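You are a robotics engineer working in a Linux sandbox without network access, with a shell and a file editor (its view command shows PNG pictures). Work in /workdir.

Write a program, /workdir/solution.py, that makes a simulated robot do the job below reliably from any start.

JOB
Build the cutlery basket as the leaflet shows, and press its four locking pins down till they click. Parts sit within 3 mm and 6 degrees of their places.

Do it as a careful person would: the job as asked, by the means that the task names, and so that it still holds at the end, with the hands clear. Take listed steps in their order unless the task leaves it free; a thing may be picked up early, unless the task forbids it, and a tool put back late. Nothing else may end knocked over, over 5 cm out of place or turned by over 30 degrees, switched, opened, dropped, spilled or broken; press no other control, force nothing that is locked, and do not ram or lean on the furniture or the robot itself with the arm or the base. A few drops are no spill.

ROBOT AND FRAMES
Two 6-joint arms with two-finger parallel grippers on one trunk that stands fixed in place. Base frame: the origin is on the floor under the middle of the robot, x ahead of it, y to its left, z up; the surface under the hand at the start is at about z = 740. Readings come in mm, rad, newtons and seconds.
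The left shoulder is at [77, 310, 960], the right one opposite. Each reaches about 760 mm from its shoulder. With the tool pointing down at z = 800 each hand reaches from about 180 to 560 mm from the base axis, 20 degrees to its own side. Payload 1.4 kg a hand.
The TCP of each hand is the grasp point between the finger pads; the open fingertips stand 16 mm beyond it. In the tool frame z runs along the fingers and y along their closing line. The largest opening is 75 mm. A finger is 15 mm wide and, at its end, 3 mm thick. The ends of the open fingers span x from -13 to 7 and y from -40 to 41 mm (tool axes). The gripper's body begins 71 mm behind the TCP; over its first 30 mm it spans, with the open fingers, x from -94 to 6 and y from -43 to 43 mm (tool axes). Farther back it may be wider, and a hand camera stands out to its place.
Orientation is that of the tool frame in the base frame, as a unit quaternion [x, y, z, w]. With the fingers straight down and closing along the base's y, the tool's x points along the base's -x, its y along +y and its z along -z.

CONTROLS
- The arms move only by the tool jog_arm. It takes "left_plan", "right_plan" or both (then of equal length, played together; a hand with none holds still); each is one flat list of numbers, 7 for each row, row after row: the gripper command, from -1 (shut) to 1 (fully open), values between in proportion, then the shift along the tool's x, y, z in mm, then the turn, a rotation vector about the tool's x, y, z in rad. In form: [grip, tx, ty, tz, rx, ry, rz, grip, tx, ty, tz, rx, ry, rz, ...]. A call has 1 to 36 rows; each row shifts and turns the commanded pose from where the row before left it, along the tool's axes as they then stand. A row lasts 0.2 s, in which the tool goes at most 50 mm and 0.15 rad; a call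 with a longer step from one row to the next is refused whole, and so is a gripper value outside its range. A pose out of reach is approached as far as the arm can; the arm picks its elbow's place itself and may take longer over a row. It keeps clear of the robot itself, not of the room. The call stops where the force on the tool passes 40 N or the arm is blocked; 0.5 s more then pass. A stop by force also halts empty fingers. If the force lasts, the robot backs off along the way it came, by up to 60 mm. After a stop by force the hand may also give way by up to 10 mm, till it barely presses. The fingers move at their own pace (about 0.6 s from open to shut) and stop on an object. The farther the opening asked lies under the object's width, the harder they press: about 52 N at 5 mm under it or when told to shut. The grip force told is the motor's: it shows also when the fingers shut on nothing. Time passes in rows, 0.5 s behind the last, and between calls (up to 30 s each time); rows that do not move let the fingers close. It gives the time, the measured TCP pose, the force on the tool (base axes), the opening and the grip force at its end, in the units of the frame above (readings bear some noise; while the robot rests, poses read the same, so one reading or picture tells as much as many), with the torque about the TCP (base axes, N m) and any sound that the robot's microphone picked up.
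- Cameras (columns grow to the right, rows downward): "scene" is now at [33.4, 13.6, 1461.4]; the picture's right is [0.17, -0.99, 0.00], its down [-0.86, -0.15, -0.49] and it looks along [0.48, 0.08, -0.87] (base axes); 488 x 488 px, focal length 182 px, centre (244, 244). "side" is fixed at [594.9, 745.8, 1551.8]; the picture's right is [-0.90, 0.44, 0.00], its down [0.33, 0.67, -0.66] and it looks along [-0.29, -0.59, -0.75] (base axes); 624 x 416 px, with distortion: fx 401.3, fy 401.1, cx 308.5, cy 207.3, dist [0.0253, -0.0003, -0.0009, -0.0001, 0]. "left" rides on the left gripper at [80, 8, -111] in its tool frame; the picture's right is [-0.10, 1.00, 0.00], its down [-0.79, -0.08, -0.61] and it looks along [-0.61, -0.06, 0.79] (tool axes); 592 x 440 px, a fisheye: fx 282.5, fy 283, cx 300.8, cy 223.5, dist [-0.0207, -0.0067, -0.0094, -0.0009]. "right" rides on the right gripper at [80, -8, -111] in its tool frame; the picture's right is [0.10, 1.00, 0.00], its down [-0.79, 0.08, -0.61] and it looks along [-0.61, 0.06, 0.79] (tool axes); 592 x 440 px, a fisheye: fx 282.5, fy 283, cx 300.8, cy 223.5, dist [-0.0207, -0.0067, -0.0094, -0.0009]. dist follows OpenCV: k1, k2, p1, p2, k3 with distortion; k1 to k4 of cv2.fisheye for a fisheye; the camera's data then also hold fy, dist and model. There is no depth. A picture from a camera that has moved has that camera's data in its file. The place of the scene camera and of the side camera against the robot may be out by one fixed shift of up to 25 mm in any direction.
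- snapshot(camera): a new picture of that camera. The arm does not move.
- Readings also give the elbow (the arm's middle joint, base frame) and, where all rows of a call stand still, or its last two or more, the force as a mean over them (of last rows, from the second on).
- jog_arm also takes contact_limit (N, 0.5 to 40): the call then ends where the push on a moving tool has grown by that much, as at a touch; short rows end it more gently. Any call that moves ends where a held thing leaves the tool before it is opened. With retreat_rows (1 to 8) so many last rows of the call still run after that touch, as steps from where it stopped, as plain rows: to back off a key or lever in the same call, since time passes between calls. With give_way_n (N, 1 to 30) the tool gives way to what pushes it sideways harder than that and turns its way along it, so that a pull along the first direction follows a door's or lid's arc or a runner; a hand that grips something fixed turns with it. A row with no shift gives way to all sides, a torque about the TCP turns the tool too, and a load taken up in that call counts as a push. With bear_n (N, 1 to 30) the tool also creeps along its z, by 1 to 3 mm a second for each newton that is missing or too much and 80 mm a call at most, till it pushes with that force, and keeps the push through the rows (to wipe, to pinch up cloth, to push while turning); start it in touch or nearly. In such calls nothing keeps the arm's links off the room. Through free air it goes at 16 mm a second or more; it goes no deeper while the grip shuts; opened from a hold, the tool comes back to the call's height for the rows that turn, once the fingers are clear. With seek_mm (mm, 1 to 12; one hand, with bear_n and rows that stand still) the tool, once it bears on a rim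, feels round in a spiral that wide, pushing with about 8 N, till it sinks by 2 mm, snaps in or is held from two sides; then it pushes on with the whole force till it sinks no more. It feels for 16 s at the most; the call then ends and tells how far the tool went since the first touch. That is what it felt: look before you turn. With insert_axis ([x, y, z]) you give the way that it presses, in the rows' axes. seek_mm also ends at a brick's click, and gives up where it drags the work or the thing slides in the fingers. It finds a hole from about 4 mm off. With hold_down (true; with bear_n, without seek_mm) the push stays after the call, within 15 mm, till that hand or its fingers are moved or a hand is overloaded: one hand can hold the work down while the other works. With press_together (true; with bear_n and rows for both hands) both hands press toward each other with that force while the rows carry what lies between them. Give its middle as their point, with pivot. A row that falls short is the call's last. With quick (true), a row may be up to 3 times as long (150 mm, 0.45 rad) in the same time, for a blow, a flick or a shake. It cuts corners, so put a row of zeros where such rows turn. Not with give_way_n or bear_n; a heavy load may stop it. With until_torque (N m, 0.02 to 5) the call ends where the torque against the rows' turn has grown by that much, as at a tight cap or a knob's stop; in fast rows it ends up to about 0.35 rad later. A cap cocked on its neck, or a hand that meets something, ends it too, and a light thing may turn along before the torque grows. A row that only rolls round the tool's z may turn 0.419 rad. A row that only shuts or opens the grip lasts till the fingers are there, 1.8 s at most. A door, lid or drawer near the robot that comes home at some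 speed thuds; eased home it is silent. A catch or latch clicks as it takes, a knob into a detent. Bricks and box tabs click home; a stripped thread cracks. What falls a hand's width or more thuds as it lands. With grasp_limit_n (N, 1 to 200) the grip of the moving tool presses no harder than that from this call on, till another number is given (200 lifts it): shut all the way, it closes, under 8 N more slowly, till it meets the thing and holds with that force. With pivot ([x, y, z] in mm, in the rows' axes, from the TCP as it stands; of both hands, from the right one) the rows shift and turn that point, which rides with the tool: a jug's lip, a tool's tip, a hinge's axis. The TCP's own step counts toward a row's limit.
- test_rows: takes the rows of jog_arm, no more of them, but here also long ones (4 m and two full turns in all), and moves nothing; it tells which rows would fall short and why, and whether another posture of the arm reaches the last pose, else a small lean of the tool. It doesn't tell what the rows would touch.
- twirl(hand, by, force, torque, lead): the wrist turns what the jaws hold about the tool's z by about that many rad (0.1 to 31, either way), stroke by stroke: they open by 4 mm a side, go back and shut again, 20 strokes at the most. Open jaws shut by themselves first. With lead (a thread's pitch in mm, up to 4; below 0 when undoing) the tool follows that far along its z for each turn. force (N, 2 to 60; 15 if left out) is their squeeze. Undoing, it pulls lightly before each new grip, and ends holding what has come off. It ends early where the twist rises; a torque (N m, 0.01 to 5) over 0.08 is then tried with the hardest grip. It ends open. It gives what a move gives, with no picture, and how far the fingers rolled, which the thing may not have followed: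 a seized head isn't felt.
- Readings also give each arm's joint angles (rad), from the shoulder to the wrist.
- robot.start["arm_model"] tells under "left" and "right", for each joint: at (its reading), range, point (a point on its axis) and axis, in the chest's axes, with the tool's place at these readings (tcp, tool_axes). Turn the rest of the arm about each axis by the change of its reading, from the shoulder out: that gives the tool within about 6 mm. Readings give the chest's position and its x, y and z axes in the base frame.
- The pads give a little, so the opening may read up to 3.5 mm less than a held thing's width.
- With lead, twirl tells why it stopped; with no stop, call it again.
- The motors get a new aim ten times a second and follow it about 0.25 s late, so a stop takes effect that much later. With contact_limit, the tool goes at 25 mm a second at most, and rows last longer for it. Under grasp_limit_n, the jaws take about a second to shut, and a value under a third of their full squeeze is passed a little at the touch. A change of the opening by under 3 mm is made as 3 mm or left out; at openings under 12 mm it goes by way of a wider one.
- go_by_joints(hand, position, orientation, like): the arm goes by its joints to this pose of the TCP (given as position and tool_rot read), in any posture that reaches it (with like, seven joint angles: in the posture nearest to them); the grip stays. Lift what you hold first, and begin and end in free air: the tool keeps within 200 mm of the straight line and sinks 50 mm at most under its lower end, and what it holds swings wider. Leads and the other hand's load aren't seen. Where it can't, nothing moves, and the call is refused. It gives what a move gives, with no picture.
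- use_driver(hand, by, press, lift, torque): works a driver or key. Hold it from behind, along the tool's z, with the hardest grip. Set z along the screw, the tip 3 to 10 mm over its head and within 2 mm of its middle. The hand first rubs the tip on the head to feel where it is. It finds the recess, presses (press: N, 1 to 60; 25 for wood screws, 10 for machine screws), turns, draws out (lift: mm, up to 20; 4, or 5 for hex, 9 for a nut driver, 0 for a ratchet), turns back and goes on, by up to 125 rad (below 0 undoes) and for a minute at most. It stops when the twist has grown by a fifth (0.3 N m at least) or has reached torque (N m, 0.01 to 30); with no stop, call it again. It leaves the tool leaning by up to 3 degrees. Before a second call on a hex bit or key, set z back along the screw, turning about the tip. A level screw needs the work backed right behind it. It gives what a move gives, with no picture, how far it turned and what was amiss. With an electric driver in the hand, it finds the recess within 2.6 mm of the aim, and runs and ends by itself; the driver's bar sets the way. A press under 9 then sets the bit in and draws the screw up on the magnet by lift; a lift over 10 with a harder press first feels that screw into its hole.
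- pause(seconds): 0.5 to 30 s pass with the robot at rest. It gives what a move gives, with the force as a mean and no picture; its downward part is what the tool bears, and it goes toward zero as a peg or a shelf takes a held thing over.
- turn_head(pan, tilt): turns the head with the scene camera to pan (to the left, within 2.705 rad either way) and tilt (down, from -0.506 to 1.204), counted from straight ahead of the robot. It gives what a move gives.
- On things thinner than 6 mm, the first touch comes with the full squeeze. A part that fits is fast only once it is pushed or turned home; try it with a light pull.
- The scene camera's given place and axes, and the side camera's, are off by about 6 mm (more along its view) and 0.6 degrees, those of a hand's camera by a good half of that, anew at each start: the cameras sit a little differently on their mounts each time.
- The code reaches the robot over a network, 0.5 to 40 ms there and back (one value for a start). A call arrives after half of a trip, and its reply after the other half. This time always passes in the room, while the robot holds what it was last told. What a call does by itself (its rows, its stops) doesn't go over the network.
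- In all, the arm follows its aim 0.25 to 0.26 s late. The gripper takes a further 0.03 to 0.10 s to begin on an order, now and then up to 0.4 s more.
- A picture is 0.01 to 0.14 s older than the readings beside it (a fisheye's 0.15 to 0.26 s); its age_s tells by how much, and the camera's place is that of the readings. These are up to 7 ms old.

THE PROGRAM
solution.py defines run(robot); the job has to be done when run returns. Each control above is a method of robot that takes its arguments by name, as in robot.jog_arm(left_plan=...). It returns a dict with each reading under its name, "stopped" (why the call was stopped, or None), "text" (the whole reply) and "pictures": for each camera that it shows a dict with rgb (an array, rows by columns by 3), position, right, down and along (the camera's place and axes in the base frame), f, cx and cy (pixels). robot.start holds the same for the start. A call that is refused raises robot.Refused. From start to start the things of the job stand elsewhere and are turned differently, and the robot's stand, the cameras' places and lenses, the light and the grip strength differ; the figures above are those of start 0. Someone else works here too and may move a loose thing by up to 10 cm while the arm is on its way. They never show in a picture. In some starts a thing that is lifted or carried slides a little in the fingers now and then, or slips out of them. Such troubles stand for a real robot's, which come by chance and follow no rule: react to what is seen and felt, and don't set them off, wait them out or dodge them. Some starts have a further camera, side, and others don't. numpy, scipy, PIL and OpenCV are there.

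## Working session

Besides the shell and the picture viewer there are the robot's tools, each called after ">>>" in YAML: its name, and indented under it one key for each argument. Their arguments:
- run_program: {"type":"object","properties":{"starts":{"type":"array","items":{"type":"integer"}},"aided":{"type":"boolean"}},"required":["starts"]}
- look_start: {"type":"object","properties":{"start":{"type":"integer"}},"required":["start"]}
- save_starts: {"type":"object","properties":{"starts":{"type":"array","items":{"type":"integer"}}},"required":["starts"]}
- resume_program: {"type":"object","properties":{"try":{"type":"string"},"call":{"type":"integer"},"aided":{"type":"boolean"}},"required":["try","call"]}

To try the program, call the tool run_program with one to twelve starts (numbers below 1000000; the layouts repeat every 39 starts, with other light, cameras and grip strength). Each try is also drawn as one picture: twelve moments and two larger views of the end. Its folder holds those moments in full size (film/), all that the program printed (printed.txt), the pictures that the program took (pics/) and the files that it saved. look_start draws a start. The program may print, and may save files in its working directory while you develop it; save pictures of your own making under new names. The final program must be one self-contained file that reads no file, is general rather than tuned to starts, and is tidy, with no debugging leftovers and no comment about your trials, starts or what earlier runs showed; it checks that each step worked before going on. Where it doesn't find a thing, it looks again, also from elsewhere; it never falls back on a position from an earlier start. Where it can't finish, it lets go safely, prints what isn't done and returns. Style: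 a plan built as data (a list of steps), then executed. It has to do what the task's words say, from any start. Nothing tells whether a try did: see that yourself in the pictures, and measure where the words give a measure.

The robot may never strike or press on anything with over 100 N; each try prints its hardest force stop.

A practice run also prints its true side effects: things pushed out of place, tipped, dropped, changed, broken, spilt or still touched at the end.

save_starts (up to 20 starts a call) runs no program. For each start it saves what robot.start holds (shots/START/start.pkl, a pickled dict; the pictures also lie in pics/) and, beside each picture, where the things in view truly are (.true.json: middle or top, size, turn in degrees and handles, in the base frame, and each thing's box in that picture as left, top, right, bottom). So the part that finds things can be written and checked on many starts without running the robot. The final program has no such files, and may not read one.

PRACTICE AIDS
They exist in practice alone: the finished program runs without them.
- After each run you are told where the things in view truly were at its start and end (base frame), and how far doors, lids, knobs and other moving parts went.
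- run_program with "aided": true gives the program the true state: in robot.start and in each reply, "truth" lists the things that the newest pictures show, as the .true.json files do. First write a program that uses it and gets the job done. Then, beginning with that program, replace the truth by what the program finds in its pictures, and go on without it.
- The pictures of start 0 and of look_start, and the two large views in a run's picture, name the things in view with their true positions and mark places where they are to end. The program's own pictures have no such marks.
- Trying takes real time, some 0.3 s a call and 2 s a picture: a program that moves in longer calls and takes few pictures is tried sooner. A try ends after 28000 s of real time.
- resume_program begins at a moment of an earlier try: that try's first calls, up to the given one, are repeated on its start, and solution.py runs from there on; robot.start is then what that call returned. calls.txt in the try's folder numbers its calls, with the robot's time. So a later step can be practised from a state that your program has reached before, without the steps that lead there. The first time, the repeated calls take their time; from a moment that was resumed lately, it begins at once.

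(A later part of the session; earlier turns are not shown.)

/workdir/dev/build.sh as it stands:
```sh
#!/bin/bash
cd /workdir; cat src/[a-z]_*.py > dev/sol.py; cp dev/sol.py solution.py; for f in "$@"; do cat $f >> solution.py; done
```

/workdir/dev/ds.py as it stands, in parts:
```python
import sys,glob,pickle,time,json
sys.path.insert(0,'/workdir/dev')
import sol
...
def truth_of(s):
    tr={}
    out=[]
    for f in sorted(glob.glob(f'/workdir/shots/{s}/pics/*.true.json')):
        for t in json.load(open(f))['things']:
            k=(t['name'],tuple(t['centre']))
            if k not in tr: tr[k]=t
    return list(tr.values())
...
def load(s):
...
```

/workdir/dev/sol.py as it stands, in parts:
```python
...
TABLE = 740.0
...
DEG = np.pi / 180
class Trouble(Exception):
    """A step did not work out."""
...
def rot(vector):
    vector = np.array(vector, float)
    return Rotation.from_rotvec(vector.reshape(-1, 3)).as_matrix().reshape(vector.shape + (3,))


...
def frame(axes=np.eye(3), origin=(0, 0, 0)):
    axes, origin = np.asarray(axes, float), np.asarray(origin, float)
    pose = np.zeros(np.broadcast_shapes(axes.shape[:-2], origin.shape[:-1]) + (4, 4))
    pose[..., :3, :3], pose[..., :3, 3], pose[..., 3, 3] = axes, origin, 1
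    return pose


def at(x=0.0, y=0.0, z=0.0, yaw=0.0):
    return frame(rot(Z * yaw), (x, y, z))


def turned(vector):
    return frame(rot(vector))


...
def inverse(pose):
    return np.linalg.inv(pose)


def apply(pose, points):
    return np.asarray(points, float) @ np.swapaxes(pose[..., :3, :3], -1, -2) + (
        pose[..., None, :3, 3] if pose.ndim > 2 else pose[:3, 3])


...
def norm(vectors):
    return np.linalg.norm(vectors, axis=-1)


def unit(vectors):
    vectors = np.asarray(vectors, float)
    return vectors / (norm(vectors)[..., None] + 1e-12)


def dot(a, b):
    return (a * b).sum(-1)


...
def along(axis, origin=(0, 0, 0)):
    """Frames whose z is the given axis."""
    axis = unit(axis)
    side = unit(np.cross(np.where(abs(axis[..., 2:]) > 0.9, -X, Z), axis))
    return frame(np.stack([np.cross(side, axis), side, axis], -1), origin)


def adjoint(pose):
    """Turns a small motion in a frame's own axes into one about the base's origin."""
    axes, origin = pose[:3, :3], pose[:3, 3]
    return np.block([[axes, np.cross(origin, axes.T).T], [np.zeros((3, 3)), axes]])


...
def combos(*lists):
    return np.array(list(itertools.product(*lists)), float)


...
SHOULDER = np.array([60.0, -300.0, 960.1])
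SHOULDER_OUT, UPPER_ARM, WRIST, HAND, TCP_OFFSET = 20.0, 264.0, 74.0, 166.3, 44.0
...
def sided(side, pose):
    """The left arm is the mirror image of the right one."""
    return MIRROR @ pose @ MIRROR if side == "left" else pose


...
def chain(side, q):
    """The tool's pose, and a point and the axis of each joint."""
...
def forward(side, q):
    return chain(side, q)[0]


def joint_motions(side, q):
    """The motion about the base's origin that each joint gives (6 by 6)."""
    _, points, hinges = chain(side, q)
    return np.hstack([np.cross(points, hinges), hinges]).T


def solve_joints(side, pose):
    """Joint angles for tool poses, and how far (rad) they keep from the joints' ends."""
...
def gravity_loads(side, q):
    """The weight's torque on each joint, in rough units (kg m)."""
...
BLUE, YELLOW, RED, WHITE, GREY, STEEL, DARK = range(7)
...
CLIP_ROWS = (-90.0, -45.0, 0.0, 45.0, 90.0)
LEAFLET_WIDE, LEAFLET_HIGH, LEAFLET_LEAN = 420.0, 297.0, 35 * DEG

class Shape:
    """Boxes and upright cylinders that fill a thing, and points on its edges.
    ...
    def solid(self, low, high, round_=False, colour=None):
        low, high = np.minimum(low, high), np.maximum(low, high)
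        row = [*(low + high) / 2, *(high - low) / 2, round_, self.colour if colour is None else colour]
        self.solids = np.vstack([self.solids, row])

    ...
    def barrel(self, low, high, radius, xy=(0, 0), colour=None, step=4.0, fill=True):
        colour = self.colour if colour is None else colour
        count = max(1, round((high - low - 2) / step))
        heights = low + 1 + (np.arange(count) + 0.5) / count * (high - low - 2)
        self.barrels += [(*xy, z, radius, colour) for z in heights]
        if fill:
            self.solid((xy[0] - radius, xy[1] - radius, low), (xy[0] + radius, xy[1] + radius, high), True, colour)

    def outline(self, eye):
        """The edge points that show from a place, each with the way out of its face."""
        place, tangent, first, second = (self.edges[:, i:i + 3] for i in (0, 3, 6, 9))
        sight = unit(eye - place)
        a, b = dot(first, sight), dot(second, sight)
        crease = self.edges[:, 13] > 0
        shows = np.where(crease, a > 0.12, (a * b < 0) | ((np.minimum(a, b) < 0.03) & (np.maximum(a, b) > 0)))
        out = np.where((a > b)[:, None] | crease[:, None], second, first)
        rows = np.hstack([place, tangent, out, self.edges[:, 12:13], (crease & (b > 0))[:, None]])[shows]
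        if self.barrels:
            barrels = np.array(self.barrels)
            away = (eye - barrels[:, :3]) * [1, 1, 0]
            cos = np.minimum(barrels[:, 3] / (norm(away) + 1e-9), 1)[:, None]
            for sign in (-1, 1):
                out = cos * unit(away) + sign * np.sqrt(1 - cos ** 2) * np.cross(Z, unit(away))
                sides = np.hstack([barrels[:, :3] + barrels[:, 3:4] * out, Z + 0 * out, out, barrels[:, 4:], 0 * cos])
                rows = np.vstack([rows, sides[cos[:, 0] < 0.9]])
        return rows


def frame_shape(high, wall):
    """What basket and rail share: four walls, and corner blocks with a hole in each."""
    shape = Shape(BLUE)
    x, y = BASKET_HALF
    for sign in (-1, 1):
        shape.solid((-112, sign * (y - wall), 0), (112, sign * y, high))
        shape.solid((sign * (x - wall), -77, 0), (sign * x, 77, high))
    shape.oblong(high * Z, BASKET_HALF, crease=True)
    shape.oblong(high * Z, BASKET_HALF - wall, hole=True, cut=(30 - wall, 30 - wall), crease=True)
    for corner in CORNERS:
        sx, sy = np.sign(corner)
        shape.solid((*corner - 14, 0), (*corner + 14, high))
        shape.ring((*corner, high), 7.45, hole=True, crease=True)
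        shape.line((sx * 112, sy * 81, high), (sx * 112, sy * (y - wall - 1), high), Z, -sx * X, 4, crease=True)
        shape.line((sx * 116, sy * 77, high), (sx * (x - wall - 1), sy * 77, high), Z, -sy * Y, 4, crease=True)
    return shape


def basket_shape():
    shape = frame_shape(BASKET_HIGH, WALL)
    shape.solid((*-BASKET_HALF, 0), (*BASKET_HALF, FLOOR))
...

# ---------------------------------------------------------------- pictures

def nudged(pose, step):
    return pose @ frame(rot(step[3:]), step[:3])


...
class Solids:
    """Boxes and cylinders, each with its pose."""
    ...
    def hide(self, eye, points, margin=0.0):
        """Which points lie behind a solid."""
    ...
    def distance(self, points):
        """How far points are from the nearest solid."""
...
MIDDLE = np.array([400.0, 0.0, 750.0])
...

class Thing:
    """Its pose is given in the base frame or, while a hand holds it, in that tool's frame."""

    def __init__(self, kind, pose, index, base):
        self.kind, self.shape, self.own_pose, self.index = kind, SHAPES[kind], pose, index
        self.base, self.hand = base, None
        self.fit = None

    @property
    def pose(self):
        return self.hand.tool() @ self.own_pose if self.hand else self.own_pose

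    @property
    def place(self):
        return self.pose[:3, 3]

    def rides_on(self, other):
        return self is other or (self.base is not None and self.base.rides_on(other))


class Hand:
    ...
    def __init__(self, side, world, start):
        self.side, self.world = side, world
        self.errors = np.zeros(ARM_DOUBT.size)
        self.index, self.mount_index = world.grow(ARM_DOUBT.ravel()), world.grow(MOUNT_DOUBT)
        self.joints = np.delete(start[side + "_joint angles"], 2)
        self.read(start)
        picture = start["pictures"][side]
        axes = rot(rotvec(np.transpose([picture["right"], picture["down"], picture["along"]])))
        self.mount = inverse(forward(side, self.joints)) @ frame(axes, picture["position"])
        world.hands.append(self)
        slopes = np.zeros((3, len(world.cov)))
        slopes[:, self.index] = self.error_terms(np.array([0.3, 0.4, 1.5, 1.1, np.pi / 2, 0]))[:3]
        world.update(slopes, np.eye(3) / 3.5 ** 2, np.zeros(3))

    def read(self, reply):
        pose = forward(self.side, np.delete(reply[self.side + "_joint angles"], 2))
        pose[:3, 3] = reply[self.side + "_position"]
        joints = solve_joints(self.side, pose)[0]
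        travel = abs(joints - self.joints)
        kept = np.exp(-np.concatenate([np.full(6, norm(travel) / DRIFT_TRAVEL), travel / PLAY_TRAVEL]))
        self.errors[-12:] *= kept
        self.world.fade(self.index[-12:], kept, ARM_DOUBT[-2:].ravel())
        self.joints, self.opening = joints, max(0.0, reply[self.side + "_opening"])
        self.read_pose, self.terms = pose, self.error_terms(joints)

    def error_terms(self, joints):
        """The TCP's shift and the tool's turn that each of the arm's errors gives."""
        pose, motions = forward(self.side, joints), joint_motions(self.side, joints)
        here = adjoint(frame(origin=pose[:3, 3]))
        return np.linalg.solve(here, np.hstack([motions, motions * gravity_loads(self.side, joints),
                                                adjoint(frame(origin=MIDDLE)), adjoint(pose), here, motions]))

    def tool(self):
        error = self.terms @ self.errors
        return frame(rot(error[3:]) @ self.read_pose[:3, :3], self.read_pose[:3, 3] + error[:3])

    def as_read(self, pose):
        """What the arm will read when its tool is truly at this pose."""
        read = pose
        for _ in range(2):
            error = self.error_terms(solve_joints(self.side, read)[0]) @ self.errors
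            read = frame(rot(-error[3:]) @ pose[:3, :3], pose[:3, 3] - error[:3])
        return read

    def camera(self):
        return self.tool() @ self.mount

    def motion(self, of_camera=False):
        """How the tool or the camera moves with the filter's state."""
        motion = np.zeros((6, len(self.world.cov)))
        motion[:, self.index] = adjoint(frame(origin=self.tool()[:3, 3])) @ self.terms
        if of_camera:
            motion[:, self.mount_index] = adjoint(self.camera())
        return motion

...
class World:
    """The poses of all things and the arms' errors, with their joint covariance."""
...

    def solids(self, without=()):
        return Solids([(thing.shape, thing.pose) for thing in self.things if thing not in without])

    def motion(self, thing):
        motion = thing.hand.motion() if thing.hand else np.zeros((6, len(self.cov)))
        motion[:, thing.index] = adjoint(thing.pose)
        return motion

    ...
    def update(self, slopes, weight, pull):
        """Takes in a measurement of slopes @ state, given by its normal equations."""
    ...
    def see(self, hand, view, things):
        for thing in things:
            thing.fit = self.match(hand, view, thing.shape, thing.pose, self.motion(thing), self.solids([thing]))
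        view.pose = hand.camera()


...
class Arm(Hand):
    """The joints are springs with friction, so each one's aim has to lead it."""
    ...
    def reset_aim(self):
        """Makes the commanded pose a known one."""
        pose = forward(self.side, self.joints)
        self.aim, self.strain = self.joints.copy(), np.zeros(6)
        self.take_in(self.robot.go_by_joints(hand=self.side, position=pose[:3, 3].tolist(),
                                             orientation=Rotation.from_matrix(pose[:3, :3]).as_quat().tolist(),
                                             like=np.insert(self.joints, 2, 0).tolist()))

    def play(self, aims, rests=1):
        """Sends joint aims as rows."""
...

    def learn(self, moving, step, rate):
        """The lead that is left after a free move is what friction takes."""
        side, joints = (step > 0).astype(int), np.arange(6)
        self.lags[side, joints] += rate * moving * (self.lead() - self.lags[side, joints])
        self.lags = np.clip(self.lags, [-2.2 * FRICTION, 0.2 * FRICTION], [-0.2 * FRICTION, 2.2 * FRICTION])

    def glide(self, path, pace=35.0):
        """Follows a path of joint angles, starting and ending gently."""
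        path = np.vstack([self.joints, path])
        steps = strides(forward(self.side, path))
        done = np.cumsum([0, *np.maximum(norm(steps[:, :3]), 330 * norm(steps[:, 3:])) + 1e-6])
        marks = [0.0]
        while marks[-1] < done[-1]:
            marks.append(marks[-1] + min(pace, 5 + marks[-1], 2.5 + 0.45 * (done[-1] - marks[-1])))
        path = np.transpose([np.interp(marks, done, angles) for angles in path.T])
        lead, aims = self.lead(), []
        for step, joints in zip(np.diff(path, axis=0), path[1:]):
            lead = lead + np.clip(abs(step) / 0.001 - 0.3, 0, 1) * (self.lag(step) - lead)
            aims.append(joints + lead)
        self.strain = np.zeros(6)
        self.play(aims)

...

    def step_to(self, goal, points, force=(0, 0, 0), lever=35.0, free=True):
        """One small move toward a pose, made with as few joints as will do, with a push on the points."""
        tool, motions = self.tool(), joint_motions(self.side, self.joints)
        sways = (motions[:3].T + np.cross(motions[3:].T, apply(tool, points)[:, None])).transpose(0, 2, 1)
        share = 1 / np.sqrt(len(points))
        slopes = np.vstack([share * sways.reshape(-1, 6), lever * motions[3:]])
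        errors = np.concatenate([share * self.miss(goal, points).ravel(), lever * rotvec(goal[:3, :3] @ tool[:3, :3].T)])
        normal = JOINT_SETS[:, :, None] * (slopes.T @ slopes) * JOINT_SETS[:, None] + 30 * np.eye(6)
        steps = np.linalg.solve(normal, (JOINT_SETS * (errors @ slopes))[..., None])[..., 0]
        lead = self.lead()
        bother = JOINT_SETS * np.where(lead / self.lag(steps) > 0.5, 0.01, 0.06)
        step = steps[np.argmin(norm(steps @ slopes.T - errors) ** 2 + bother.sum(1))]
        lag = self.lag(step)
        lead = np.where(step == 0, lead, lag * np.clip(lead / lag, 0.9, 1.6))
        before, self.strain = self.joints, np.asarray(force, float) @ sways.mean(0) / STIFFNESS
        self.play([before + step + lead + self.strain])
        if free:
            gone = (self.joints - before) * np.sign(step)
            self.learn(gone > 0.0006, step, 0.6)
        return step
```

```bash
cd /workdir; python3 - <<'E'
import re
p='src/a_base.py'; s=open(p).read()
s=s.replace('''    axes, origin = pose[:3, :3], pose[:3, 3]
    return np.block([[axes, np.cross(origin, axes.T).T], [np.zeros((3, 3)), axes]])
''','''    axes = pose[..., :3, :3]
    return np.block([[axes, np.cross(pose[..., :3, 3:], axes, axis=-2)], [0 * axes, axes]])
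''')
s=s.replace('''    return np.hstack([np.cross(points, hinges), hinges]).T
''','''    return np.concatenate([np.cross(points, hinges), hinges], -1).swapaxes(-1, -2)
''')
open(p,'w').write(s)

p='src/b_models.py'; s=open(p).read()
s=s.replace("LEAFLET_WIDE, LEAFLET_HIGH, LEAFLET_LEAN = 420.0, 297.0, 35 * DEG","LEAFLET_WIDE, LEAFLET_HIGH, LEAFLET_LEAN = 420.0, 297.0, 30 * DEG")
s=s.replace('''    def outline(self, eye):
''','''    def balls(self):
        """Balls (x, y, z, radius) that roughly fill the shape."""
        balls = []
        for row in self.solids:
            radius = row[3:6].min()
            spans = [np.linspace(-half, half, 1 + int(np.ceil(half / 11))) for half in row[3:6] - radius]
            balls += [(*place, radius) for place in row[:3] + combos(*spans)]
        return np.array(balls)

    def outline(self, eye):
''')
s+='''
def rod_shape(radius, low, high):
    shape = Shape(DARK)
    shape.barrel(low, high, radius)
    return shape


def stand_shape():
    """The plate that carries both arms, and their feet."""
    shape = Shape(DARK)
    shape.solid((-60, -450, 838), (195, 450, 896))
    for y in (-300, 300):
        shape.barrel(896, 1000, 50, (SHOULDER[0], y))
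    return shape


# A finger in slices along the tool's z: the slice's place, its far edge and its thickness.
FINGER_SLICES = ((13.8, -14, 3.6), (4, -19.5, 4.4), (-7, -26, 5.6), (-19, -35, 9), (-34, -47, 15.5), (-50, -62, 22))
STAND, UPPER_ARM_ROD, FOREARM_ROD, WRIST_MOTOR = stand_shape(), rod_shape(42, 0, 300), rod_shape(52, -40, 260), rod_shape(38, -30, 98)


def gripper_shape(side, opening):
    shape = Shape(DARK)
    for (z, far, thick), way in itertools.product(FINGER_SLICES, (-1, 1)):
        shape.solid((far, way * opening / 2, min(z + 7, 16)), (8, way * (opening / 2 + thick), z - 7))
    shape.solid((-94, -60, -101), (8, 60, -55))
    shape.barrel(-280, -101, 33, (-TCP_OFFSET, 0))
    y = 9 if side == "left" else -9
    shape.solid((-20, y - 9, -138), (75, y + 9, -118))
    shape.solid((70, y - 15, -140), (107, y + 15, -103))
    return shape


def gripper_balls(side, opening):
    """The fingers come first."""
    balls = [(x, way * (opening + thick) / 2, z, thick / 2 + 0.4) for z, far, thick in FINGER_SLICES for way in (-1, 1)
             for x in np.linspace(far + thick / 2, 7.5 - thick / 2, 4)]
    y = 9 if side == "left" else -9
    balls += [(x, y, -66, 14) for x, y in combos(np.linspace(-84, -3, 4), np.linspace(-50, 50, 5))]
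    balls += [(x, y, -88, 20) for x, y in combos((-78, -10), (-28, 0, 28))]
    balls += [(-TCP_OFFSET, 0, z, 38) for z in (-120, -170)] + [(x, y, -128, 16) for x in (10, 35, 60)]
    return np.array(balls + [(88, y, -121, 24)])


FINGER_BALLS = 8 * len(FINGER_SLICES)

'''
s=s.replace("    return shape\n\n\n\ndef rod","    return shape\n\n\ndef rod")
open(p,'w').write(s+'\n')

p='src/d_world.py'; s=open(p).read()
a=s.index("    def error_terms(self, joints):"); b=s.index("    def camera(self):")
s=s[:a]+'''    def error_terms(self, joints):
        """The TCP's shift and the tool's turn that each of the arm's errors gives."""
        pose, motions = forward(self.side, joints), joint_motions(self.side, joints)
        here = frame(origin=pose[..., :3, 3])
        terms = [motions, motions * gravity_loads(self.side, joints)[..., None, :],
                 adjoint(frame(origin=MIDDLE)), adjoint(pose), adjoint(here), motions]
        return adjoint(inverse(here)) @ np.concatenate(np.broadcast_arrays(*terms), -1)

    def tool(self):
        return corrected(self.read_pose, self.terms @ self.errors)

    def tool_at(self, joints):
        return corrected(forward(self.side, joints), self.error_terms(joints) @ self.errors)

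    def joints_for(self, pose):
        """What the joints will read when the tool is truly at a pose, and how far that is from their ends."""
        joints, margin = solve_joints(self.side, corrected(pose, -self.terms @ self.errors))
        for _ in range(2):
            joints, margin = solve_joints(self.side, corrected(pose, -self.error_terms(joints) @ self.errors))
        return joints, margin

    def parts(self):
        """The shapes that make up the arm, with their poses."""
        _, (_, shoulder, elbow, wrist, centre, _), hinges = chain(self.side, self.joints)
        return [(gripper_shape(self.side, self.opening), self.tool()), (UPPER_ARM_ROD, along(elbow - shoulder, shoulder)),
                (FOREARM_ROD, along(elbow - wrist, wrist + 20 * Z)), (WRIST_MOTOR, along(self.outward * hinges[4], centre))]

'''+s[b:]
s=s.replace('''        self.side, self.world = side, world
        self.errors''','''        self.side, self.world, self.outward = side, world, 1 if side == "left" else -1
        self.errors''')
s=s.replace('''class Thing:
''','''def corrected(pose, error):
    return frame(rot(error[..., 3:]) @ pose[..., :3, :3], pose[..., :3, 3] + error[..., :3])


class Thing:
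''')
s=s.replace('''    def solids(self, without=()):
        return Solids([(thing.shape, thing.pose) for thing in self.things if thing not in without])
''','''    def solids(self, without=()):
        """All things and arms but those named."""
        arms = [part for hand in self.hands if hand not in without for part in hand.parts()]
        return Solids([(thing.shape, thing.pose) for thing in self.things if thing not in without] + arms + [(STAND, np.eye(4))])
''')
s=s.replace("self.motion(thing), self.solids([thing]))","self.motion(thing), self.solids([thing, hand]))")
open(p,'w').write(s)

p='src/f_arm.py'; s=open(p).read()
a=s.index("    def step_to(")
s=s[:a].rstrip()+'\n\n\n'
a=s.index("    def learn("); b=s.index("    def glide(")
s=s[:a]+s[b:]
open(p,'w').write(s)
E
cat > src/g_plan.py <<'E'
# ---------------------------------------------------------------- planning

DOWN = turned(np.pi * Y)
LEAST_MARGIN = 0.07
SIGHT = unit([-0.22, 0, 0.97])


def arm_balls(arm, joints, opening, cargo=()):
    """Centres and radii of balls that cover the gripper, the wrist and the things given with their poses in the tool."""
    balls = np.vstack([gripper_balls(arm.side, opening)] + [
        np.column_stack([apply(pose, shape.balls()[:, :3]), shape.balls()[:, 3]]) for shape, pose in cargo])
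    _, points, hinges = chain(arm.side, joints)
    elbow, wrist, centre = (points[..., i, :] for i in (2, 3, 4))
    links = [centre + 65 * arm.outward * hinges[..., 4, :], *(wrist + share * (elbow - wrist) for share in (0, 0.3, 0.6))]
    return np.concatenate([apply(arm.tool_at(joints), balls[:, :3]), np.stack(links, -2)], -2), np.append(balls[:, 3], [50] * 4)


def clearance(arm, joints, opening, solids, cargo=()):
    """The least gap between the arm and the table, the solids or its own upper arm, for each posture."""
    centres, radii = arm_balls(arm, joints, opening, cargo)
    points = chain(arm.side, joints)[1]
    offsets, upper = centres[..., :-3, :] - points[..., 1:2, :], unit(points[..., 2:3, :] - points[..., 1:2, :])
    own = norm(offsets - np.clip(dot(offsets, upper), 0, UPPER_ARM)[..., None] * upper) - 45 - radii[:-3]
    return np.minimum((np.minimum(solids.distance(centres), centres[..., 2] - TABLE) - radii).min(-1), own.min(-1))


def posture_cost(side, poses):
    """How awkward it is for an arm to reach each pose."""
    joints, margin = solve_joints(side, poses)
    cost = 0.25 / np.maximum(margin, 0.01) + 0.15 * joints[..., 5] ** 2 + 0.8 * (joints[..., 4] - np.pi / 2) ** 2
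    return np.where(margin > 0.02, cost, np.inf)


def cheapest(costs, extra_cost, most=400, batch=20):
    """The index with the least sum of a known cost and one that is dear to work out, and that sum."""
    order = np.argsort(costs, axis=None)[:most]
    best, least = None, np.inf
    for first in range(0, len(order), batch):
        some = order[first:first + batch]
        some = some[costs.flat[some] < least]
        if not len(some):
            break
        sums = costs.flat[some] + extra_cost(np.unravel_index(some, costs.shape))
        if sums.min() < least:
            best, least = np.unravel_index(some[sums.argmin()], costs.shape), sums.min()
    return best, least


def way_to(arm, goal, solids, cargo=(), room=18.0):
    """Joint angles that lead to those of the goal and keep clear of everything."""
    def escapes(joints):
        pose = forward(arm.side, joints)
        inward = unit((sided(arm.side, at(*SHOULDER)) - pose)[:3, 3] * [1, 1, 0])
        poses = [frame(rot(pitch * np.cross(Z, inward)) @ pose[:3, :3], pose[:3, 3] + up * Z + back * inward)
                 for up, back, pitch in combos((0, 45, 100, 170), (-50, 0, 70, 150), (0, 0.4))]
        options, margins = solve_joints(arm.side, np.array(poses))
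        return np.vstack([joints, options[margins > 0.04]])

    def length(a, b):
        return norm((a - b) * [400, 400, 300, 200, 200, 100])

    ends = np.array([arm.joints, goal])
    gaps = clearance(arm, ends, arm.gap, solids, cargo)

    def shortfall(a, b):
        path = np.linspace(a, b, 2 + int(length(a, b) / 22))
        places = forward(arm.side, path)[:, None, :3, 3]
        needed = np.minimum(room, (gaps - 3 + 0.12 * norm(places - forward(arm.side, ends)[:, :3, 3])).min(1))
        return max(0.0, (needed - clearance(arm, path, arm.gap, solids, cargo)).max())

    firsts, lasts = escapes(arm.joints), escapes(goal)
    lengths = length(arm.joints, firsts)[:, None] + length(firsts[:, None], lasts) + length(lasts, goal)
    known, best = {}, (np.inf, None)
    for i, j in zip(*np.unravel_index(np.argsort(lengths, axis=None), lengths.shape)):
        legs = (((i, None), arm.joints, firsts[i]), ((None, j), lasts[j], goal), ((i, j), firsts[i], lasts[j]))
        worst = 0.0
        for key, a, b in legs:
            if worst < best[0] and len(known) < 260:
                known[key] = known[key] if key in known else shortfall(a, b)
            worst = max(worst, known.get(key, np.inf))
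        if worst < best[0]:
            best = worst, np.vstack([np.linspace(a, b, 12)[1:] for _, a, b in (legs[0], legs[2], legs[1])])
        if worst == 0:
            break
    if best[0] > 0.6 * room:
        raise Trouble(f"the {arm.side} arm finds no free way")
    return best[1]


def vantage(arm, target, solids, distance, steepness=90 * DEG, keep_off=None, wish=None):
    """Joint angles at which the hand's camera looks at a place from about this far and this steeply."""
    tilts, headings, rolls, spans = combos(np.arange(0, 76, 12) * DEG, np.arange(0, 360, 24) * DEG,
                                           np.arange(0, 360, 30) * DEG, np.array([0.85, 1, 1.2, 1.45]) * distance).T
    axes = rot(tilts[:, None] * np.stack([np.cos(headings), np.sin(headings), 0 * tilts], -1)) @ rot(rolls[:, None] * Z) @ DOWN[:3, :3]
    sights = axes @ SIGHT
    eyes = target - spans[:, None] * sights
    poses = frame(axes, eyes - axes @ arm.mount[:3, 3])
    costs = (posture_cost(arm.side, poses) + 6 * np.log(spans / distance) ** 2 + 6 * (np.arcsin(-sights[:, 2]) - steepness) ** 2
             + 0.3 * norm(solve_joints(arm.side, poses)[0] - arm.joints) + (wish(sights) if wish else 0))

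    def extra_cost(index):
        joints, margin = arm.joints_for(poses[index])
        gap = clearance(arm, joints, arm.gap, solids)
        if keep_off:
            gap = np.minimum(gap, clearance(arm, joints, arm.gap, keep_off) - 15)
        hidden = [solids.hide(eye, (target + 0.25 * (eye - target))[None])[0] for eye in eyes[index]]
        return np.where((margin > LEAST_MARGIN) & (gap > 28), 3.0 * np.array(hidden), np.inf)

    best, _ = cheapest(costs, extra_cost, 1200)
    return None if best is None else arm.joints_for(poses[best])[0]


E
cat > dev/ex5.py <<'E'

import pickle,time
np.set_printoptions(precision=1,suppress=True,linewidth=200)
def run(robot):
    w=World(); R=Arm(robot,'right',w); L=Arm(robot,'left',w); LOG=[]
    tr={t['name']:t for t in robot.start['truth']}
    for A in (R,L): A.reset_aim()
    def look(A):
        s=robot.snapshot(camera=A.side); LOG.append((A.side,{k:v for k,v in A.reply.items() if k!='truth'},s['pictures'][A.side],s.get('truth')))
    def solids(A,high,x):
        sh=Shape(DARK); sh.solid((0,-900,700),(1200,900,high))
        lf=Shape(DARK); lf.solid((0,-400,0),(30,400,300))
        o=L if A is R else R
        return Solids([(sh,np.eye(4)),(STAND,np.eye(4)),(lf,at(x,0,740)@turned(Y*LEAFLET_LEAN))]+o.parts())
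    def see(A,p,d,high=850,x=530,**k):
        t=time.time(); S=solids(A,high,x); q=vantage(A,np.array([*p,760.]),S,d,**k)
        if q is None: print('no vantage',p); return
        t1=time.time(); path=way_to(A,q,S); t2=time.time(); A.glide(path); A.play([A.aim],2); look(A)
        print(A.side,p,q,A.camera()[:3,3],round(t1-t,2),round(t2-t1,2),A.reply['t'])
    def park(A,x=530): A.glide(way_to(A,np.array([-.75,0,1.55,1.3,1.57,0]),solids(A,850,x)))
    park(L)
    for p in ((330,-350),(500,-350),(500,-50),(350,-50)): see(R,p,330)
    park(R)
    for p in ((330,300),(500,300),(450,100)): see(L,p,330)
    park(L)
    r=tr['top rail']; T=at(*r['centre'],np.radians(r['yaw']))
    for p in ((-130,-30),(-130,150),(0,150),(30,40),(150,150),(190,50),(150,-50)):
        see(R,apply(T,[*p,0])[:2],270,835,r['centre'][0]+200)
    pickle.dump((LOG,{k:v for k,v in robot.start.items()}),open('log.pkl','wb'))
E
dev/build.sh dev/ex5.py; cat > dev/fake.py <<'E'
"""An ideal stand-in for the robot, for planning tests."""
import sys,pickle; sys.path.insert(0,'/workdir/dev')
from sol import *
class Fake:
    def __init__(s,start):
        s.start=pickle.load(open(f'/workdir/shots/{start}/start.pkl','rb')); s.t=0; s.open={'left':75,'right':75}
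        s.T={k:forward(k,np.delete(s.start[k+'_joint angles'],2)) for k in s.open}
        from ds import truth_of
        s.start['truth']=truth_of(start)
    def reply(s):
        r={'stopped':None,'text':'','t':round(s.t,1)}
        for k,T in s.T.items(): r.update({k+'_position':T[:3,3].copy(),k+'_joint angles':np.insert(solve_joints(k,T)[0],2,0),k+'_opening':s.open[k]})
        return r
    def go_by_joints(s,**k): return s.reply()
    def snapshot(s,camera): return {'pictures':s.start['pictures']}
    def jog_arm(s,**k):
        for side in s.T:
            if side+'_plan' in k:
                for r in np.reshape(k[side+'_plan'],(-1,7)):
                    assert norm(r[1:4])<=50 and norm(r[4:])<=.15
                    s.T[side]=nudged(s.T[side],r[1:]); s.open[side]=37.5*(r[0]+1); s.t+=.2
        s.t+=.5; return s.reply()
E
cd dev; python3 - <<'E'
import sys,os; sys.path.insert(0,'/workdir'); os.chdir('/tmp'); sys.path.insert(0,'/workdir/dev')
import solution,fake
for s in (9,19): solution.run(fake.Fake(s))
E
```

```text
right (330, -350) [ 0.15 -0.29  1.9   1.37  1.7  -0.91] [ 211.71 -385.98 1139.65] 0.23 0.01 7.9
right (500, -350) [ 0.26 -0.02  1.83  1.02  1.86 -1.35] [ 367.58 -352.64 1131.29] 0.03 0.01 11.7
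right (500, -50) [ 0.89  0.35  1.39  1.16  1.92 -1.24] [ 382.46 -103.91 1131.85] 0.02 0.01 15.9
right (350, -50) [ 1.3   0.05  1.77  1.25  1.98 -1.34] [ 259.37  -79.44 1149.1 ] 0.07 0.01 19.7
left (330, 300) [-0.33 -0.19  1.81  1.38  1.41  0.73] [ 211.    259.67 1139.95] 0.23 0.01 32.1
left (500, 300) [-0.41  0.11  1.67  1.1   1.24  1.21] [ 367.2   297.73 1130.14] 0.03 0.01 35.9
left (450, 100) [0.07 0.01 1.8  1.05 1.25 1.68] [ 350.25  142.22 1142.46] 0.03 0.01 39.7
right [ 405. -370.] [-0.53  0.26  1.65  1.17  1.37  1.05] [ 358.34 -340.43 1071.67] 0.12 0.01 48.0
right [ 405. -190.] [-0.    0.26  1.64  1.15  1.38  1.05] [ 340.44 -186.94 1084.43] 0.05 0.01 51.8
right [ 535. -190.] [0.02 0.57 1.21 1.2  1.43 1.6 ] [ 487.86 -159.16 1073.03] 0.02 0.01 55.6
right [ 565. -300.] [-0.36  0.58  1.32  1.04  1.2   1.25] [ 462.1  -319.19 1073.37] 0.02 0.01 59.2
right [ 685. -190.] [0.04 0.71 0.85 1.18 1.46 1.63] [ 537.75 -147.8  1112.87] 0.02 0.01 63.0
right [ 725. -290.] [-0.39  0.96  0.63  1.24  1.01  1.79] [ 591.7  -381.71 1112.47] 0.02 0.01 67.0
right [ 685. -390.] [-0.38  0.89  0.8   1.12  1.31  1.76] [ 592.15 -363.1  1075.29] 0.02 0.01 70.4
right (330, -350) [-0.54 -0.21  1.84  1.38  1.41  1.04] [ 248.59 -284.39 1145.84] 0.24 0.01 8.9
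right (500, -350) [-0.5   0.    1.8   1.04  1.27  1.64] [ 395.05 -323.67 1140.03] 0.03 0.01 12.7
right (500, -50) [0.14 0.35 1.4  1.16 1.22 1.75] [ 435.88 -107.45 1143.31] 0.02 0.01 16.9
right (350, -50) [ 0.24 -0.16  1.94  1.09  1.24  1.33] [ 234.65 -120.82 1132.46] 0.05 0.01 20.7
left (330, 300) [-0.33 -0.19  1.82  1.38  1.41  0.73] [ 211.01  259.66 1139.94] 0.21 0.01 28.4
left (500, 300) [-0.41  0.1   1.68  1.1   1.24  1.21] [ 367.19  297.74 1130.16] 0.03 0.01 32.2
left (450, 100) [0.07 0.   1.81 1.05 1.25 1.68] [ 350.24  142.22 1142.45] 0.03 0.01 36.0
right [ 189.13 -300.52] [-0.63 -0.18  2.13  1.38  1.47  0.93] [ 212.9  -284.11 1085.19] 0.33 0.01 44.3
right [ 182.84 -120.63] [-0.04 -0.22  2.3   1.26  1.2   1.49] [ 233.87 -168.88 1076.59] 0.27 0.01 47.9
right [ 312.77 -116.09] [0.23 0.08 1.88 1.14 1.37 1.28] [ 280.22 -117.89 1078.36] 0.04 0.01 51.7
right [ 346.59 -224.98] [-0.18 -0.02  1.98  1.13  1.37  1.4 ] [ 315.12 -214.68 1086.07] 0.07 0.01 55.5
right [ 462.67 -110.86] [0.25 0.41 1.43 1.11 1.47 1.3 ] [ 380.86  -88.88 1066.87] 0.03 0.01 59.3
right [ 506.14 -209.4 ] [-0.03  0.45  1.4   1.15  1.43  1.55] [ 461.1  -184.81 1076.98] 0.02 0.01 63.1
right [ 469.65 -310.73] [-0.31  0.38  1.49  1.17  1.39  1.27] [ 413.27 -283.97 1084.38] 0.03 0.01 66.5
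```

>>> run_program:
  starts: [7,9,14,16,19,20,23,26,30,32,36,37]
  aided: true

```text
start 7: the program ran to its end; ended at 73 s after 48 calls; force stops 0; side effects: none; picture: runs/012_start7/film.png
truly, at the start (base frame, mm): cutlery basket middle [509.0, 66.0, 775.0], turned -88.0 degrees; long divider middle [467.0, 340.0, 782.0], turned -3.0 degrees; long divider middle [465.0, 295.0, 782.0], turned -3.0 degrees; short divider middle [473.0, 474.0, 782.0], turned -3.0 degrees; short divider middle [471.0, 429.0, 782.0], turned -3.0 degrees; short divider middle [469.0, 385.0, 782.0], turned -3.0 degrees; top rail middle [490.0, -290.0, 751.0], turned -4.0 degrees; corner post middle [417.0, -257.0, 784.0], turned -94.0 degrees; corner post middle [518.0, -212.0, 765.0], turned 5.0 degrees; corner post middle [580.0, -125.0, 751.0], turned 176.0 degrees; corner post middle [566.0, -268.0, 784.0], turned -94.0 degrees; locking pin middle [413.0, -313.0, 797.0], turned -94.0 degrees; locking pin middle [463.0, -316.0, 797.0], turned -94.0 degrees; locking pin middle [513.0, -320.0, 797.0], turned -94.0 degrees; locking pin middle [564.0, -322.0, 797.0], turned -94.0 degrees; divider tray middle [469.0, 385.0, 752.0], turned -93.0 degrees
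truly, at the end (base frame, mm): cutlery basket middle [509.0, 66.0, 775.0], turned -88.0 degrees; long divider middle [467.0, 340.0, 782.0], turned -3.0 degrees; long divider middle [465.0, 295.0, 782.0], turned -3.0 degrees; short divider middle [473.0, 474.0, 782.0], turned -3.0 degrees; short divider middle [471.0, 429.0, 782.0], turned -3.0 degrees; short divider middle [469.0, 385.0, 782.0], turned -3.0 degrees; top rail middle [490.0, -290.0, 751.0], turned -4.0 degrees; corner post middle [417.0, -257.0, 784.0], turned -94.0 degrees; corner post middle [518.0, -212.0, 765.0], turned 5.0 degrees; corner post middle [580.0, -125.0, 751.0], turned 176.0 degrees; corner post middle [566.0, -268.0, 784.0], turned -94.0 degrees; locking pin middle [413.0, -313.0, 797.0], turned -94.0 degrees; locking pin middle [463.0, -316.0, 797.0], turned -94.0 degrees; locking pin middle [513.0, -320.0, 797.0], turned -94.0 degrees; locking pin middle [564.0, -322.0, 797.0], turned -94.0 degrees; rail tray middle [490.0, -290.0, 762.0], turned -94.0 degrees
right (330, -350) [ 0.2 -0.3  1.9  1.4  1.7 -0.9] [ 215.  -386.4 1138.7] 0.25 0.01 9.8
right (500, -350) [ 0.3 -0.   1.8  1.   1.9 -1.4] [ 363.5 -355.8 1127.9] 0.05 0.01 13.8
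right (500, -50) [ 0.9  0.4  1.4  1.2  1.9 -1.2] [ 383.9 -108.6 1130.8] 0.02 0.01 18.2
right (350, -50) [ 1.3  0.1  1.8  1.2  2.  -1.3] [ 262.3  -77.9 1144.8] 0.06 0.01 22.2
left (330, 300) [-0.3 -0.2  1.8  1.4  1.4  0.7] [ 215.3  263.5 1139. ] 0.48 0.01 35.0
left (500, 300) [-0.4  0.1  1.7  1.1  1.2  1.2] [ 361.6  293.6 1128.6] 0.03 0.01 39.0
left (450, 100) [0.1 0.  1.8 1.1 1.3 1.7] [ 352.9  143.9 1142.1] 0.03 0.01 42.9
right [ 358.2 -310.9] [-0.4  0.2  1.7  1.2  1.4  0.7] [ 295.4 -310.3 1075.3] 0.14 0.01 50.7
right [ 370.8 -131.3] [0.2 0.1 1.8 1.1 1.4 1.2] [ 308.7 -129.5 1077.9] 0.08 0.01 54.7
right [ 500.5 -140.4] [-0.1  0.4  1.6  1.   1.2  1.5] [ 448.  -191.1 1072.5] 0.02 0.01 58.8
right [ 522.7 -252.2] [-0.1  0.5  1.3  1.2  1.4  1.4] [ 472.9 -226.4 1078.5] 0.02 0.01 62.1
right [ 650.1 -150.8] [-0.   0.8  0.9  1.1  1.3  1.6] [ 550.5 -167.8 1067.4] 0.02 0.01 65.8
right [ 683.  -253.4] [-0.1  0.7  0.8  1.2  1.4  1.5] [ 534.5 -216.5 1114.2] 0.02 0.01 69.4
right [ 636.1 -350.3] [-0.4  0.9  0.8  1.3  1.2  1.7] [ 572.1 -378.5 1075.7] 0.02 0.01 73.4

start 9: the program ran to its end; ended at 74 s after 48 calls; force stops 0; side effects: none; picture: runs/012_start9/film.png
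truly, at the start (base frame, mm): cutlery basket middle [601.0, -28.0, 775.0], turned -96.0 degrees; long divider middle [520.0, 241.0, 782.0], turned -3.0 degrees; long divider middle [518.0, 196.0, 782.0], turned -3.0 degrees; short divider middle [527.0, 376.0, 782.0], turned -3.0 degrees; short divider middle [525.0, 331.0, 782.0], turned -3.0 degrees; short divider middle [523.0, 286.0, 782.0], turned -3.0 degrees; top rail middle [535.0, -340.0, 751.0], turned 0.0 degrees; corner post middle [409.0, -365.0, 772.0], turned 141.0 degrees; corner post middle [456.0, -261.0, 765.0], turned 171.0 degrees; corner post middle [418.0, -244.0, 769.0], turned 173.0 degrees; corner post middle [736.0, -224.0, 766.0], turned 34.0 degrees; locking pin middle [460.0, -369.0, 797.0], turned -90.0 degrees; locking pin middle [510.0, -369.0, 797.0], turned -90.0 degrees; locking pin middle [560.0, -369.0, 797.0], turned -90.0 degrees; locking pin middle [611.0, -367.0, 797.0], turned -90.0 degrees; divider tray middle [523.0, 286.0, 752.0], turned -93.0 degrees
truly, at the end (base frame, mm): cutlery basket middle [601.0, -28.0, 775.0], turned -96.0 degrees; long divider middle [520.0, 241.0, 782.0], turned -3.0 degrees; long divider middle [518.0, 196.0, 782.0], turned -3.0 degrees; short divider middle [527.0, 376.0, 782.0], turned -3.0 degrees; short divider middle [525.0, 331.0, 782.0], turned -3.0 degrees; short divider middle [523.0, 286.0, 782.0], turned -3.0 degrees; top rail middle [535.0, -340.0, 751.0], turned 0.0 degrees; corner post middle [409.0, -365.0, 772.0], turned 141.0 degrees; corner post middle [456.0, -261.0, 765.0], turned 171.0 degrees; corner post middle [418.0, -244.0, 769.0], turned 173.0 degrees; corner post middle [736.0, -224.0, 766.0], turned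 34.0 degrees; locking pin middle [460.0, -369.0, 797.0], turned -90.0 degrees; locking pin middle [510.0, -369.0, 797.0], turned -90.0 degrees; locking pin middle [560.0, -369.0, 797.0], turned -90.0 degrees; locking pin middle [611.0, -367.0, 797.0], turned -90.0 degrees; rail tray middle [535.0, -340.0, 762.0], turned -90.0 degrees
right (330, -350) [ 0.2 -0.3  1.9  1.4  1.7 -0.9] [ 215.2 -386.3 1138.7] 0.23 0.01 9.7
right (500, -350) [ 0.3 -0.   1.8  1.   1.9 -1.4] [ 362.3 -356.3 1127.3] 0.03 0.01 13.6
right (500, -50) [ 0.9  0.4  1.4  1.2  1.9 -1.2] [ 383.3 -108.6 1131.5] 0.02 0.01 17.9
right (350, -50) [ 1.3  0.1  1.8  1.2  2.  -1.3] [ 262.2  -77.6 1144.7] 0.07 0.01 21.9
left (330, 300) [-0.3 -0.2  1.8  1.4  1.4  0.7] [ 215.2  263.5 1138.9] 0.24 0.01 34.7
left (500, 300) [-0.4  0.1  1.7  1.1  1.2  1.2] [ 361.9  294.3 1128.4] 0.04 0.01 38.6
left (450, 100) [0.1 0.  1.8 1.1 1.3 1.7] [ 353.   143.3 1141.4] 0.04 0.01 42.6
right [ 405. -370.] [-0.5  0.3  1.7  1.2  1.4  1. ] [ 355.9 -342.1 1075.8] 0.13 0.01 51.1
right [ 405. -190.] [-0.   0.3  1.6  1.2  1.4  1.1] [ 341.6 -188.  1075.6] 0.06 0.01 55.1
right [ 535. -190.] [0.  0.6 1.2 1.2 1.4 1.6] [ 484.5 -162.2 1077.6] 0.02 0.02 59.0
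right [ 565. -300.] [-0.4  0.6  1.3  1.   1.2  1.2] [ 466.2 -316.3 1067.8] 0.02 0.01 62.7
right [ 685. -190.] [0.  0.7 0.8 1.2 1.5 1.6] [ 535.  -151.4 1119.6] 0.02 0.01 66.6
right [ 725. -290.] [-0.4  1.   0.6  1.2  1.   1.8] [ 589.5 -375.1 1118.2] 0.02 0.01 70.7
right [ 685. -390.] [-0.4  0.9  0.8  1.1  1.3  1.8] [ 594.6 -367.6 1065.6] 0.02 0.01 74.2

start 14: the program ran to its end; ended at 73 s after 48 calls; force stops 0; side effects: none; picture: runs/012_start14/film.png
truly, at the start (base frame, mm): cutlery basket middle [387.0, -67.0, 775.0], turned 3.0 degrees; long divider middle [371.0, 204.0, 782.0], turned 2.0 degrees; long divider middle [372.0, 159.0, 782.0], turned 2.0 degrees; short divider middle [365.0, 339.0, 782.0], turned 2.0 degrees; short divider middle [367.0, 294.0, 782.0], turned 2.0 degrees; short divider middle [369.0, 249.0, 782.0], turned 2.0 degrees; top rail middle [378.0, -395.0, 751.0], turned 6.0 degrees; corner post middle [301.0, -376.0, 784.0], turned -84.0 degrees; corner post middle [365.0, -243.0, 751.0], turned 115.0 degrees; corner post middle [400.0, -365.0, 784.0], turned -84.0 degrees; corner post middle [570.0, -277.0, 763.0], turned -78.0 degrees; locking pin middle [308.0, -432.0, 797.0], turned -84.0 degrees; locking pin middle [357.0, -426.0, 797.0], turned -84.0 degrees; locking pin middle [406.0, -421.0, 797.0], turned -84.0 degrees; locking pin middle [457.0, -413.0, 797.0], turned -84.0 degrees; divider tray middle [369.0, 249.0, 752.0], turned -88.0 degrees
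truly, at the end (base frame, mm): cutlery basket middle [387.0, -67.0, 775.0], turned 3.0 degrees; long divider middle [371.0, 204.0, 782.0], turned 2.0 degrees; long divider middle [372.0, 159.0, 782.0], turned 2.0 degrees; short divider middle [365.0, 339.0, 782.0], turned 2.0 degrees; short divider middle [367.0, 294.0, 782.0], turned 2.0 degrees; short divider middle [369.0, 249.0, 782.0], turned 2.0 degrees; top rail middle [378.0, -395.0, 751.0], turned 6.0 degrees; corner post middle [301.0, -376.0, 784.0], turned -84.0 degrees; corner post middle [365.0, -243.0, 751.0], turned 115.0 degrees; corner post middle [400.0, -365.0, 784.0], turned -84.0 degrees; corner post middle [570.0, -277.0, 763.0], turned -78.0 degrees; locking pin middle [308.0, -432.0, 797.0], turned -84.0 degrees; locking pin middle [357.0, -426.0, 797.0], turned -84.0 degrees; locking pin middle [406.0, -421.0, 797.0], turned -84.0 degrees; locking pin middle [457.0, -413.0, 797.0], turned -84.0 degrees; rail tray middle [378.0, -395.0, 762.0], turned -84.0 degrees
right (330, -350) [ 0.2 -0.3  1.9  1.4  1.7 -0.9] [ 213.7 -386.7 1139.1] 0.25 0.02 9.8
right (500, -350) [ 0.3 -0.   1.8  1.   1.9 -1.3] [ 361.7 -355.9 1127.7] 0.03 0.01 13.7
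right (500, -50) [ 0.9  0.4  1.4  1.2  1.9 -1.2] [ 382.2 -109.5 1132. ] 0.02 0.01 18.0
right (350, -50) [ 1.3  0.1  1.8  1.2  2.  -1.3] [ 262.6  -78.  1144.5] 0.11 0.01 22.0
left (330, 300) [-0.3 -0.2  1.8  1.4  1.4  0.7] [ 214.   263.9 1137.6] 0.27 0.01 34.6
left (500, 300) [-0.4  0.1  1.7  1.1  1.2  1.2] [ 359.7  293.6 1127.4] 0.03 0.01 38.6
left (450, 100) [0.1 0.  1.8 1.1 1.3 1.7] [ 353.6  143.9 1141.4] 0.03 0.01 42.5
right [ 251.8 -438.4] [-0.6  0.1  1.8  1.3  1.6 -0.1] [ 190.1 -403.4 1074.9] 0.16 0.01 49.9
right [ 233.  -259.4] [-0.4 -0.2  2.1  1.3  1.4  0.7] [ 195.6 -264.2 1083.5] 0.18 0.01 54.0
right [ 362.3 -245.8] [-0.2  0.1  1.8  1.2  1.4  0.9] [ 299.1 -243.7 1076.5] 0.09 0.01 57.6
right [ 403.7 -352.1] [-0.5  0.2  1.7  1.2  1.4  1.1] [ 353.9 -326.4 1076.4] 0.06 0.01 61.6
right [ 511.5 -230.1] [-0.1  0.5  1.4  1.2  1.4  1.5] [ 460.5 -202.9 1077.3] 0.02 0.01 65.5
right [ 561.7 -325.4] [-0.4  0.6  1.3  1.1  1.2  1.2] [ 461.9 -343.5 1067.2] 0.02 0.01 69.2
right [ 532.4 -429. ] [-0.5  0.6  1.2  1.2  1.4  1.6] [ 504.3 -387.7 1077.6] 0.02 0.01 73.1

start 16: the program ran to its end; ended at 74 s after 48 calls; force stops 0; side effects: none; picture: runs/012_start16/film.png
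truly, at the start (base frame, mm): cutlery basket middle [484.0, -115.0, 775.0], turned 157.0 degrees; long divider middle [509.0, 166.0, 782.0], turned 1.0 degrees; long divider middle [510.0, 121.0, 782.0], turned 1.0 degrees; short divider middle [506.0, 301.0, 782.0], turned 1.0 degrees; short divider middle [507.0, 256.0, 782.0], turned 1.0 degrees; short divider middle [508.0, 211.0, 782.0], turned 1.0 degrees; top rail middle [494.0, -476.0, 751.0], turned 3.0 degrees; corner post middle [418.0, -453.0, 784.0], turned -87.0 degrees; corner post middle [421.0, -308.0, 751.0], turned -3.0 degrees; corner post middle [461.0, -297.0, 775.0], turned -92.0 degrees; corner post middle [568.0, -446.0, 784.0], turned -87.0 degrees; locking pin middle [421.0, -508.0, 797.0], turned -87.0 degrees; locking pin middle [471.0, -506.0, 797.0], turned -87.0 degrees; locking pin middle [520.0, -503.0, 797.0], turned -87.0 degrees; locking pin middle [572.0, -500.0, 797.0], turned -87.0 degrees; divider tray middle [508.0, 211.0, 752.0], turned -89.0 degrees
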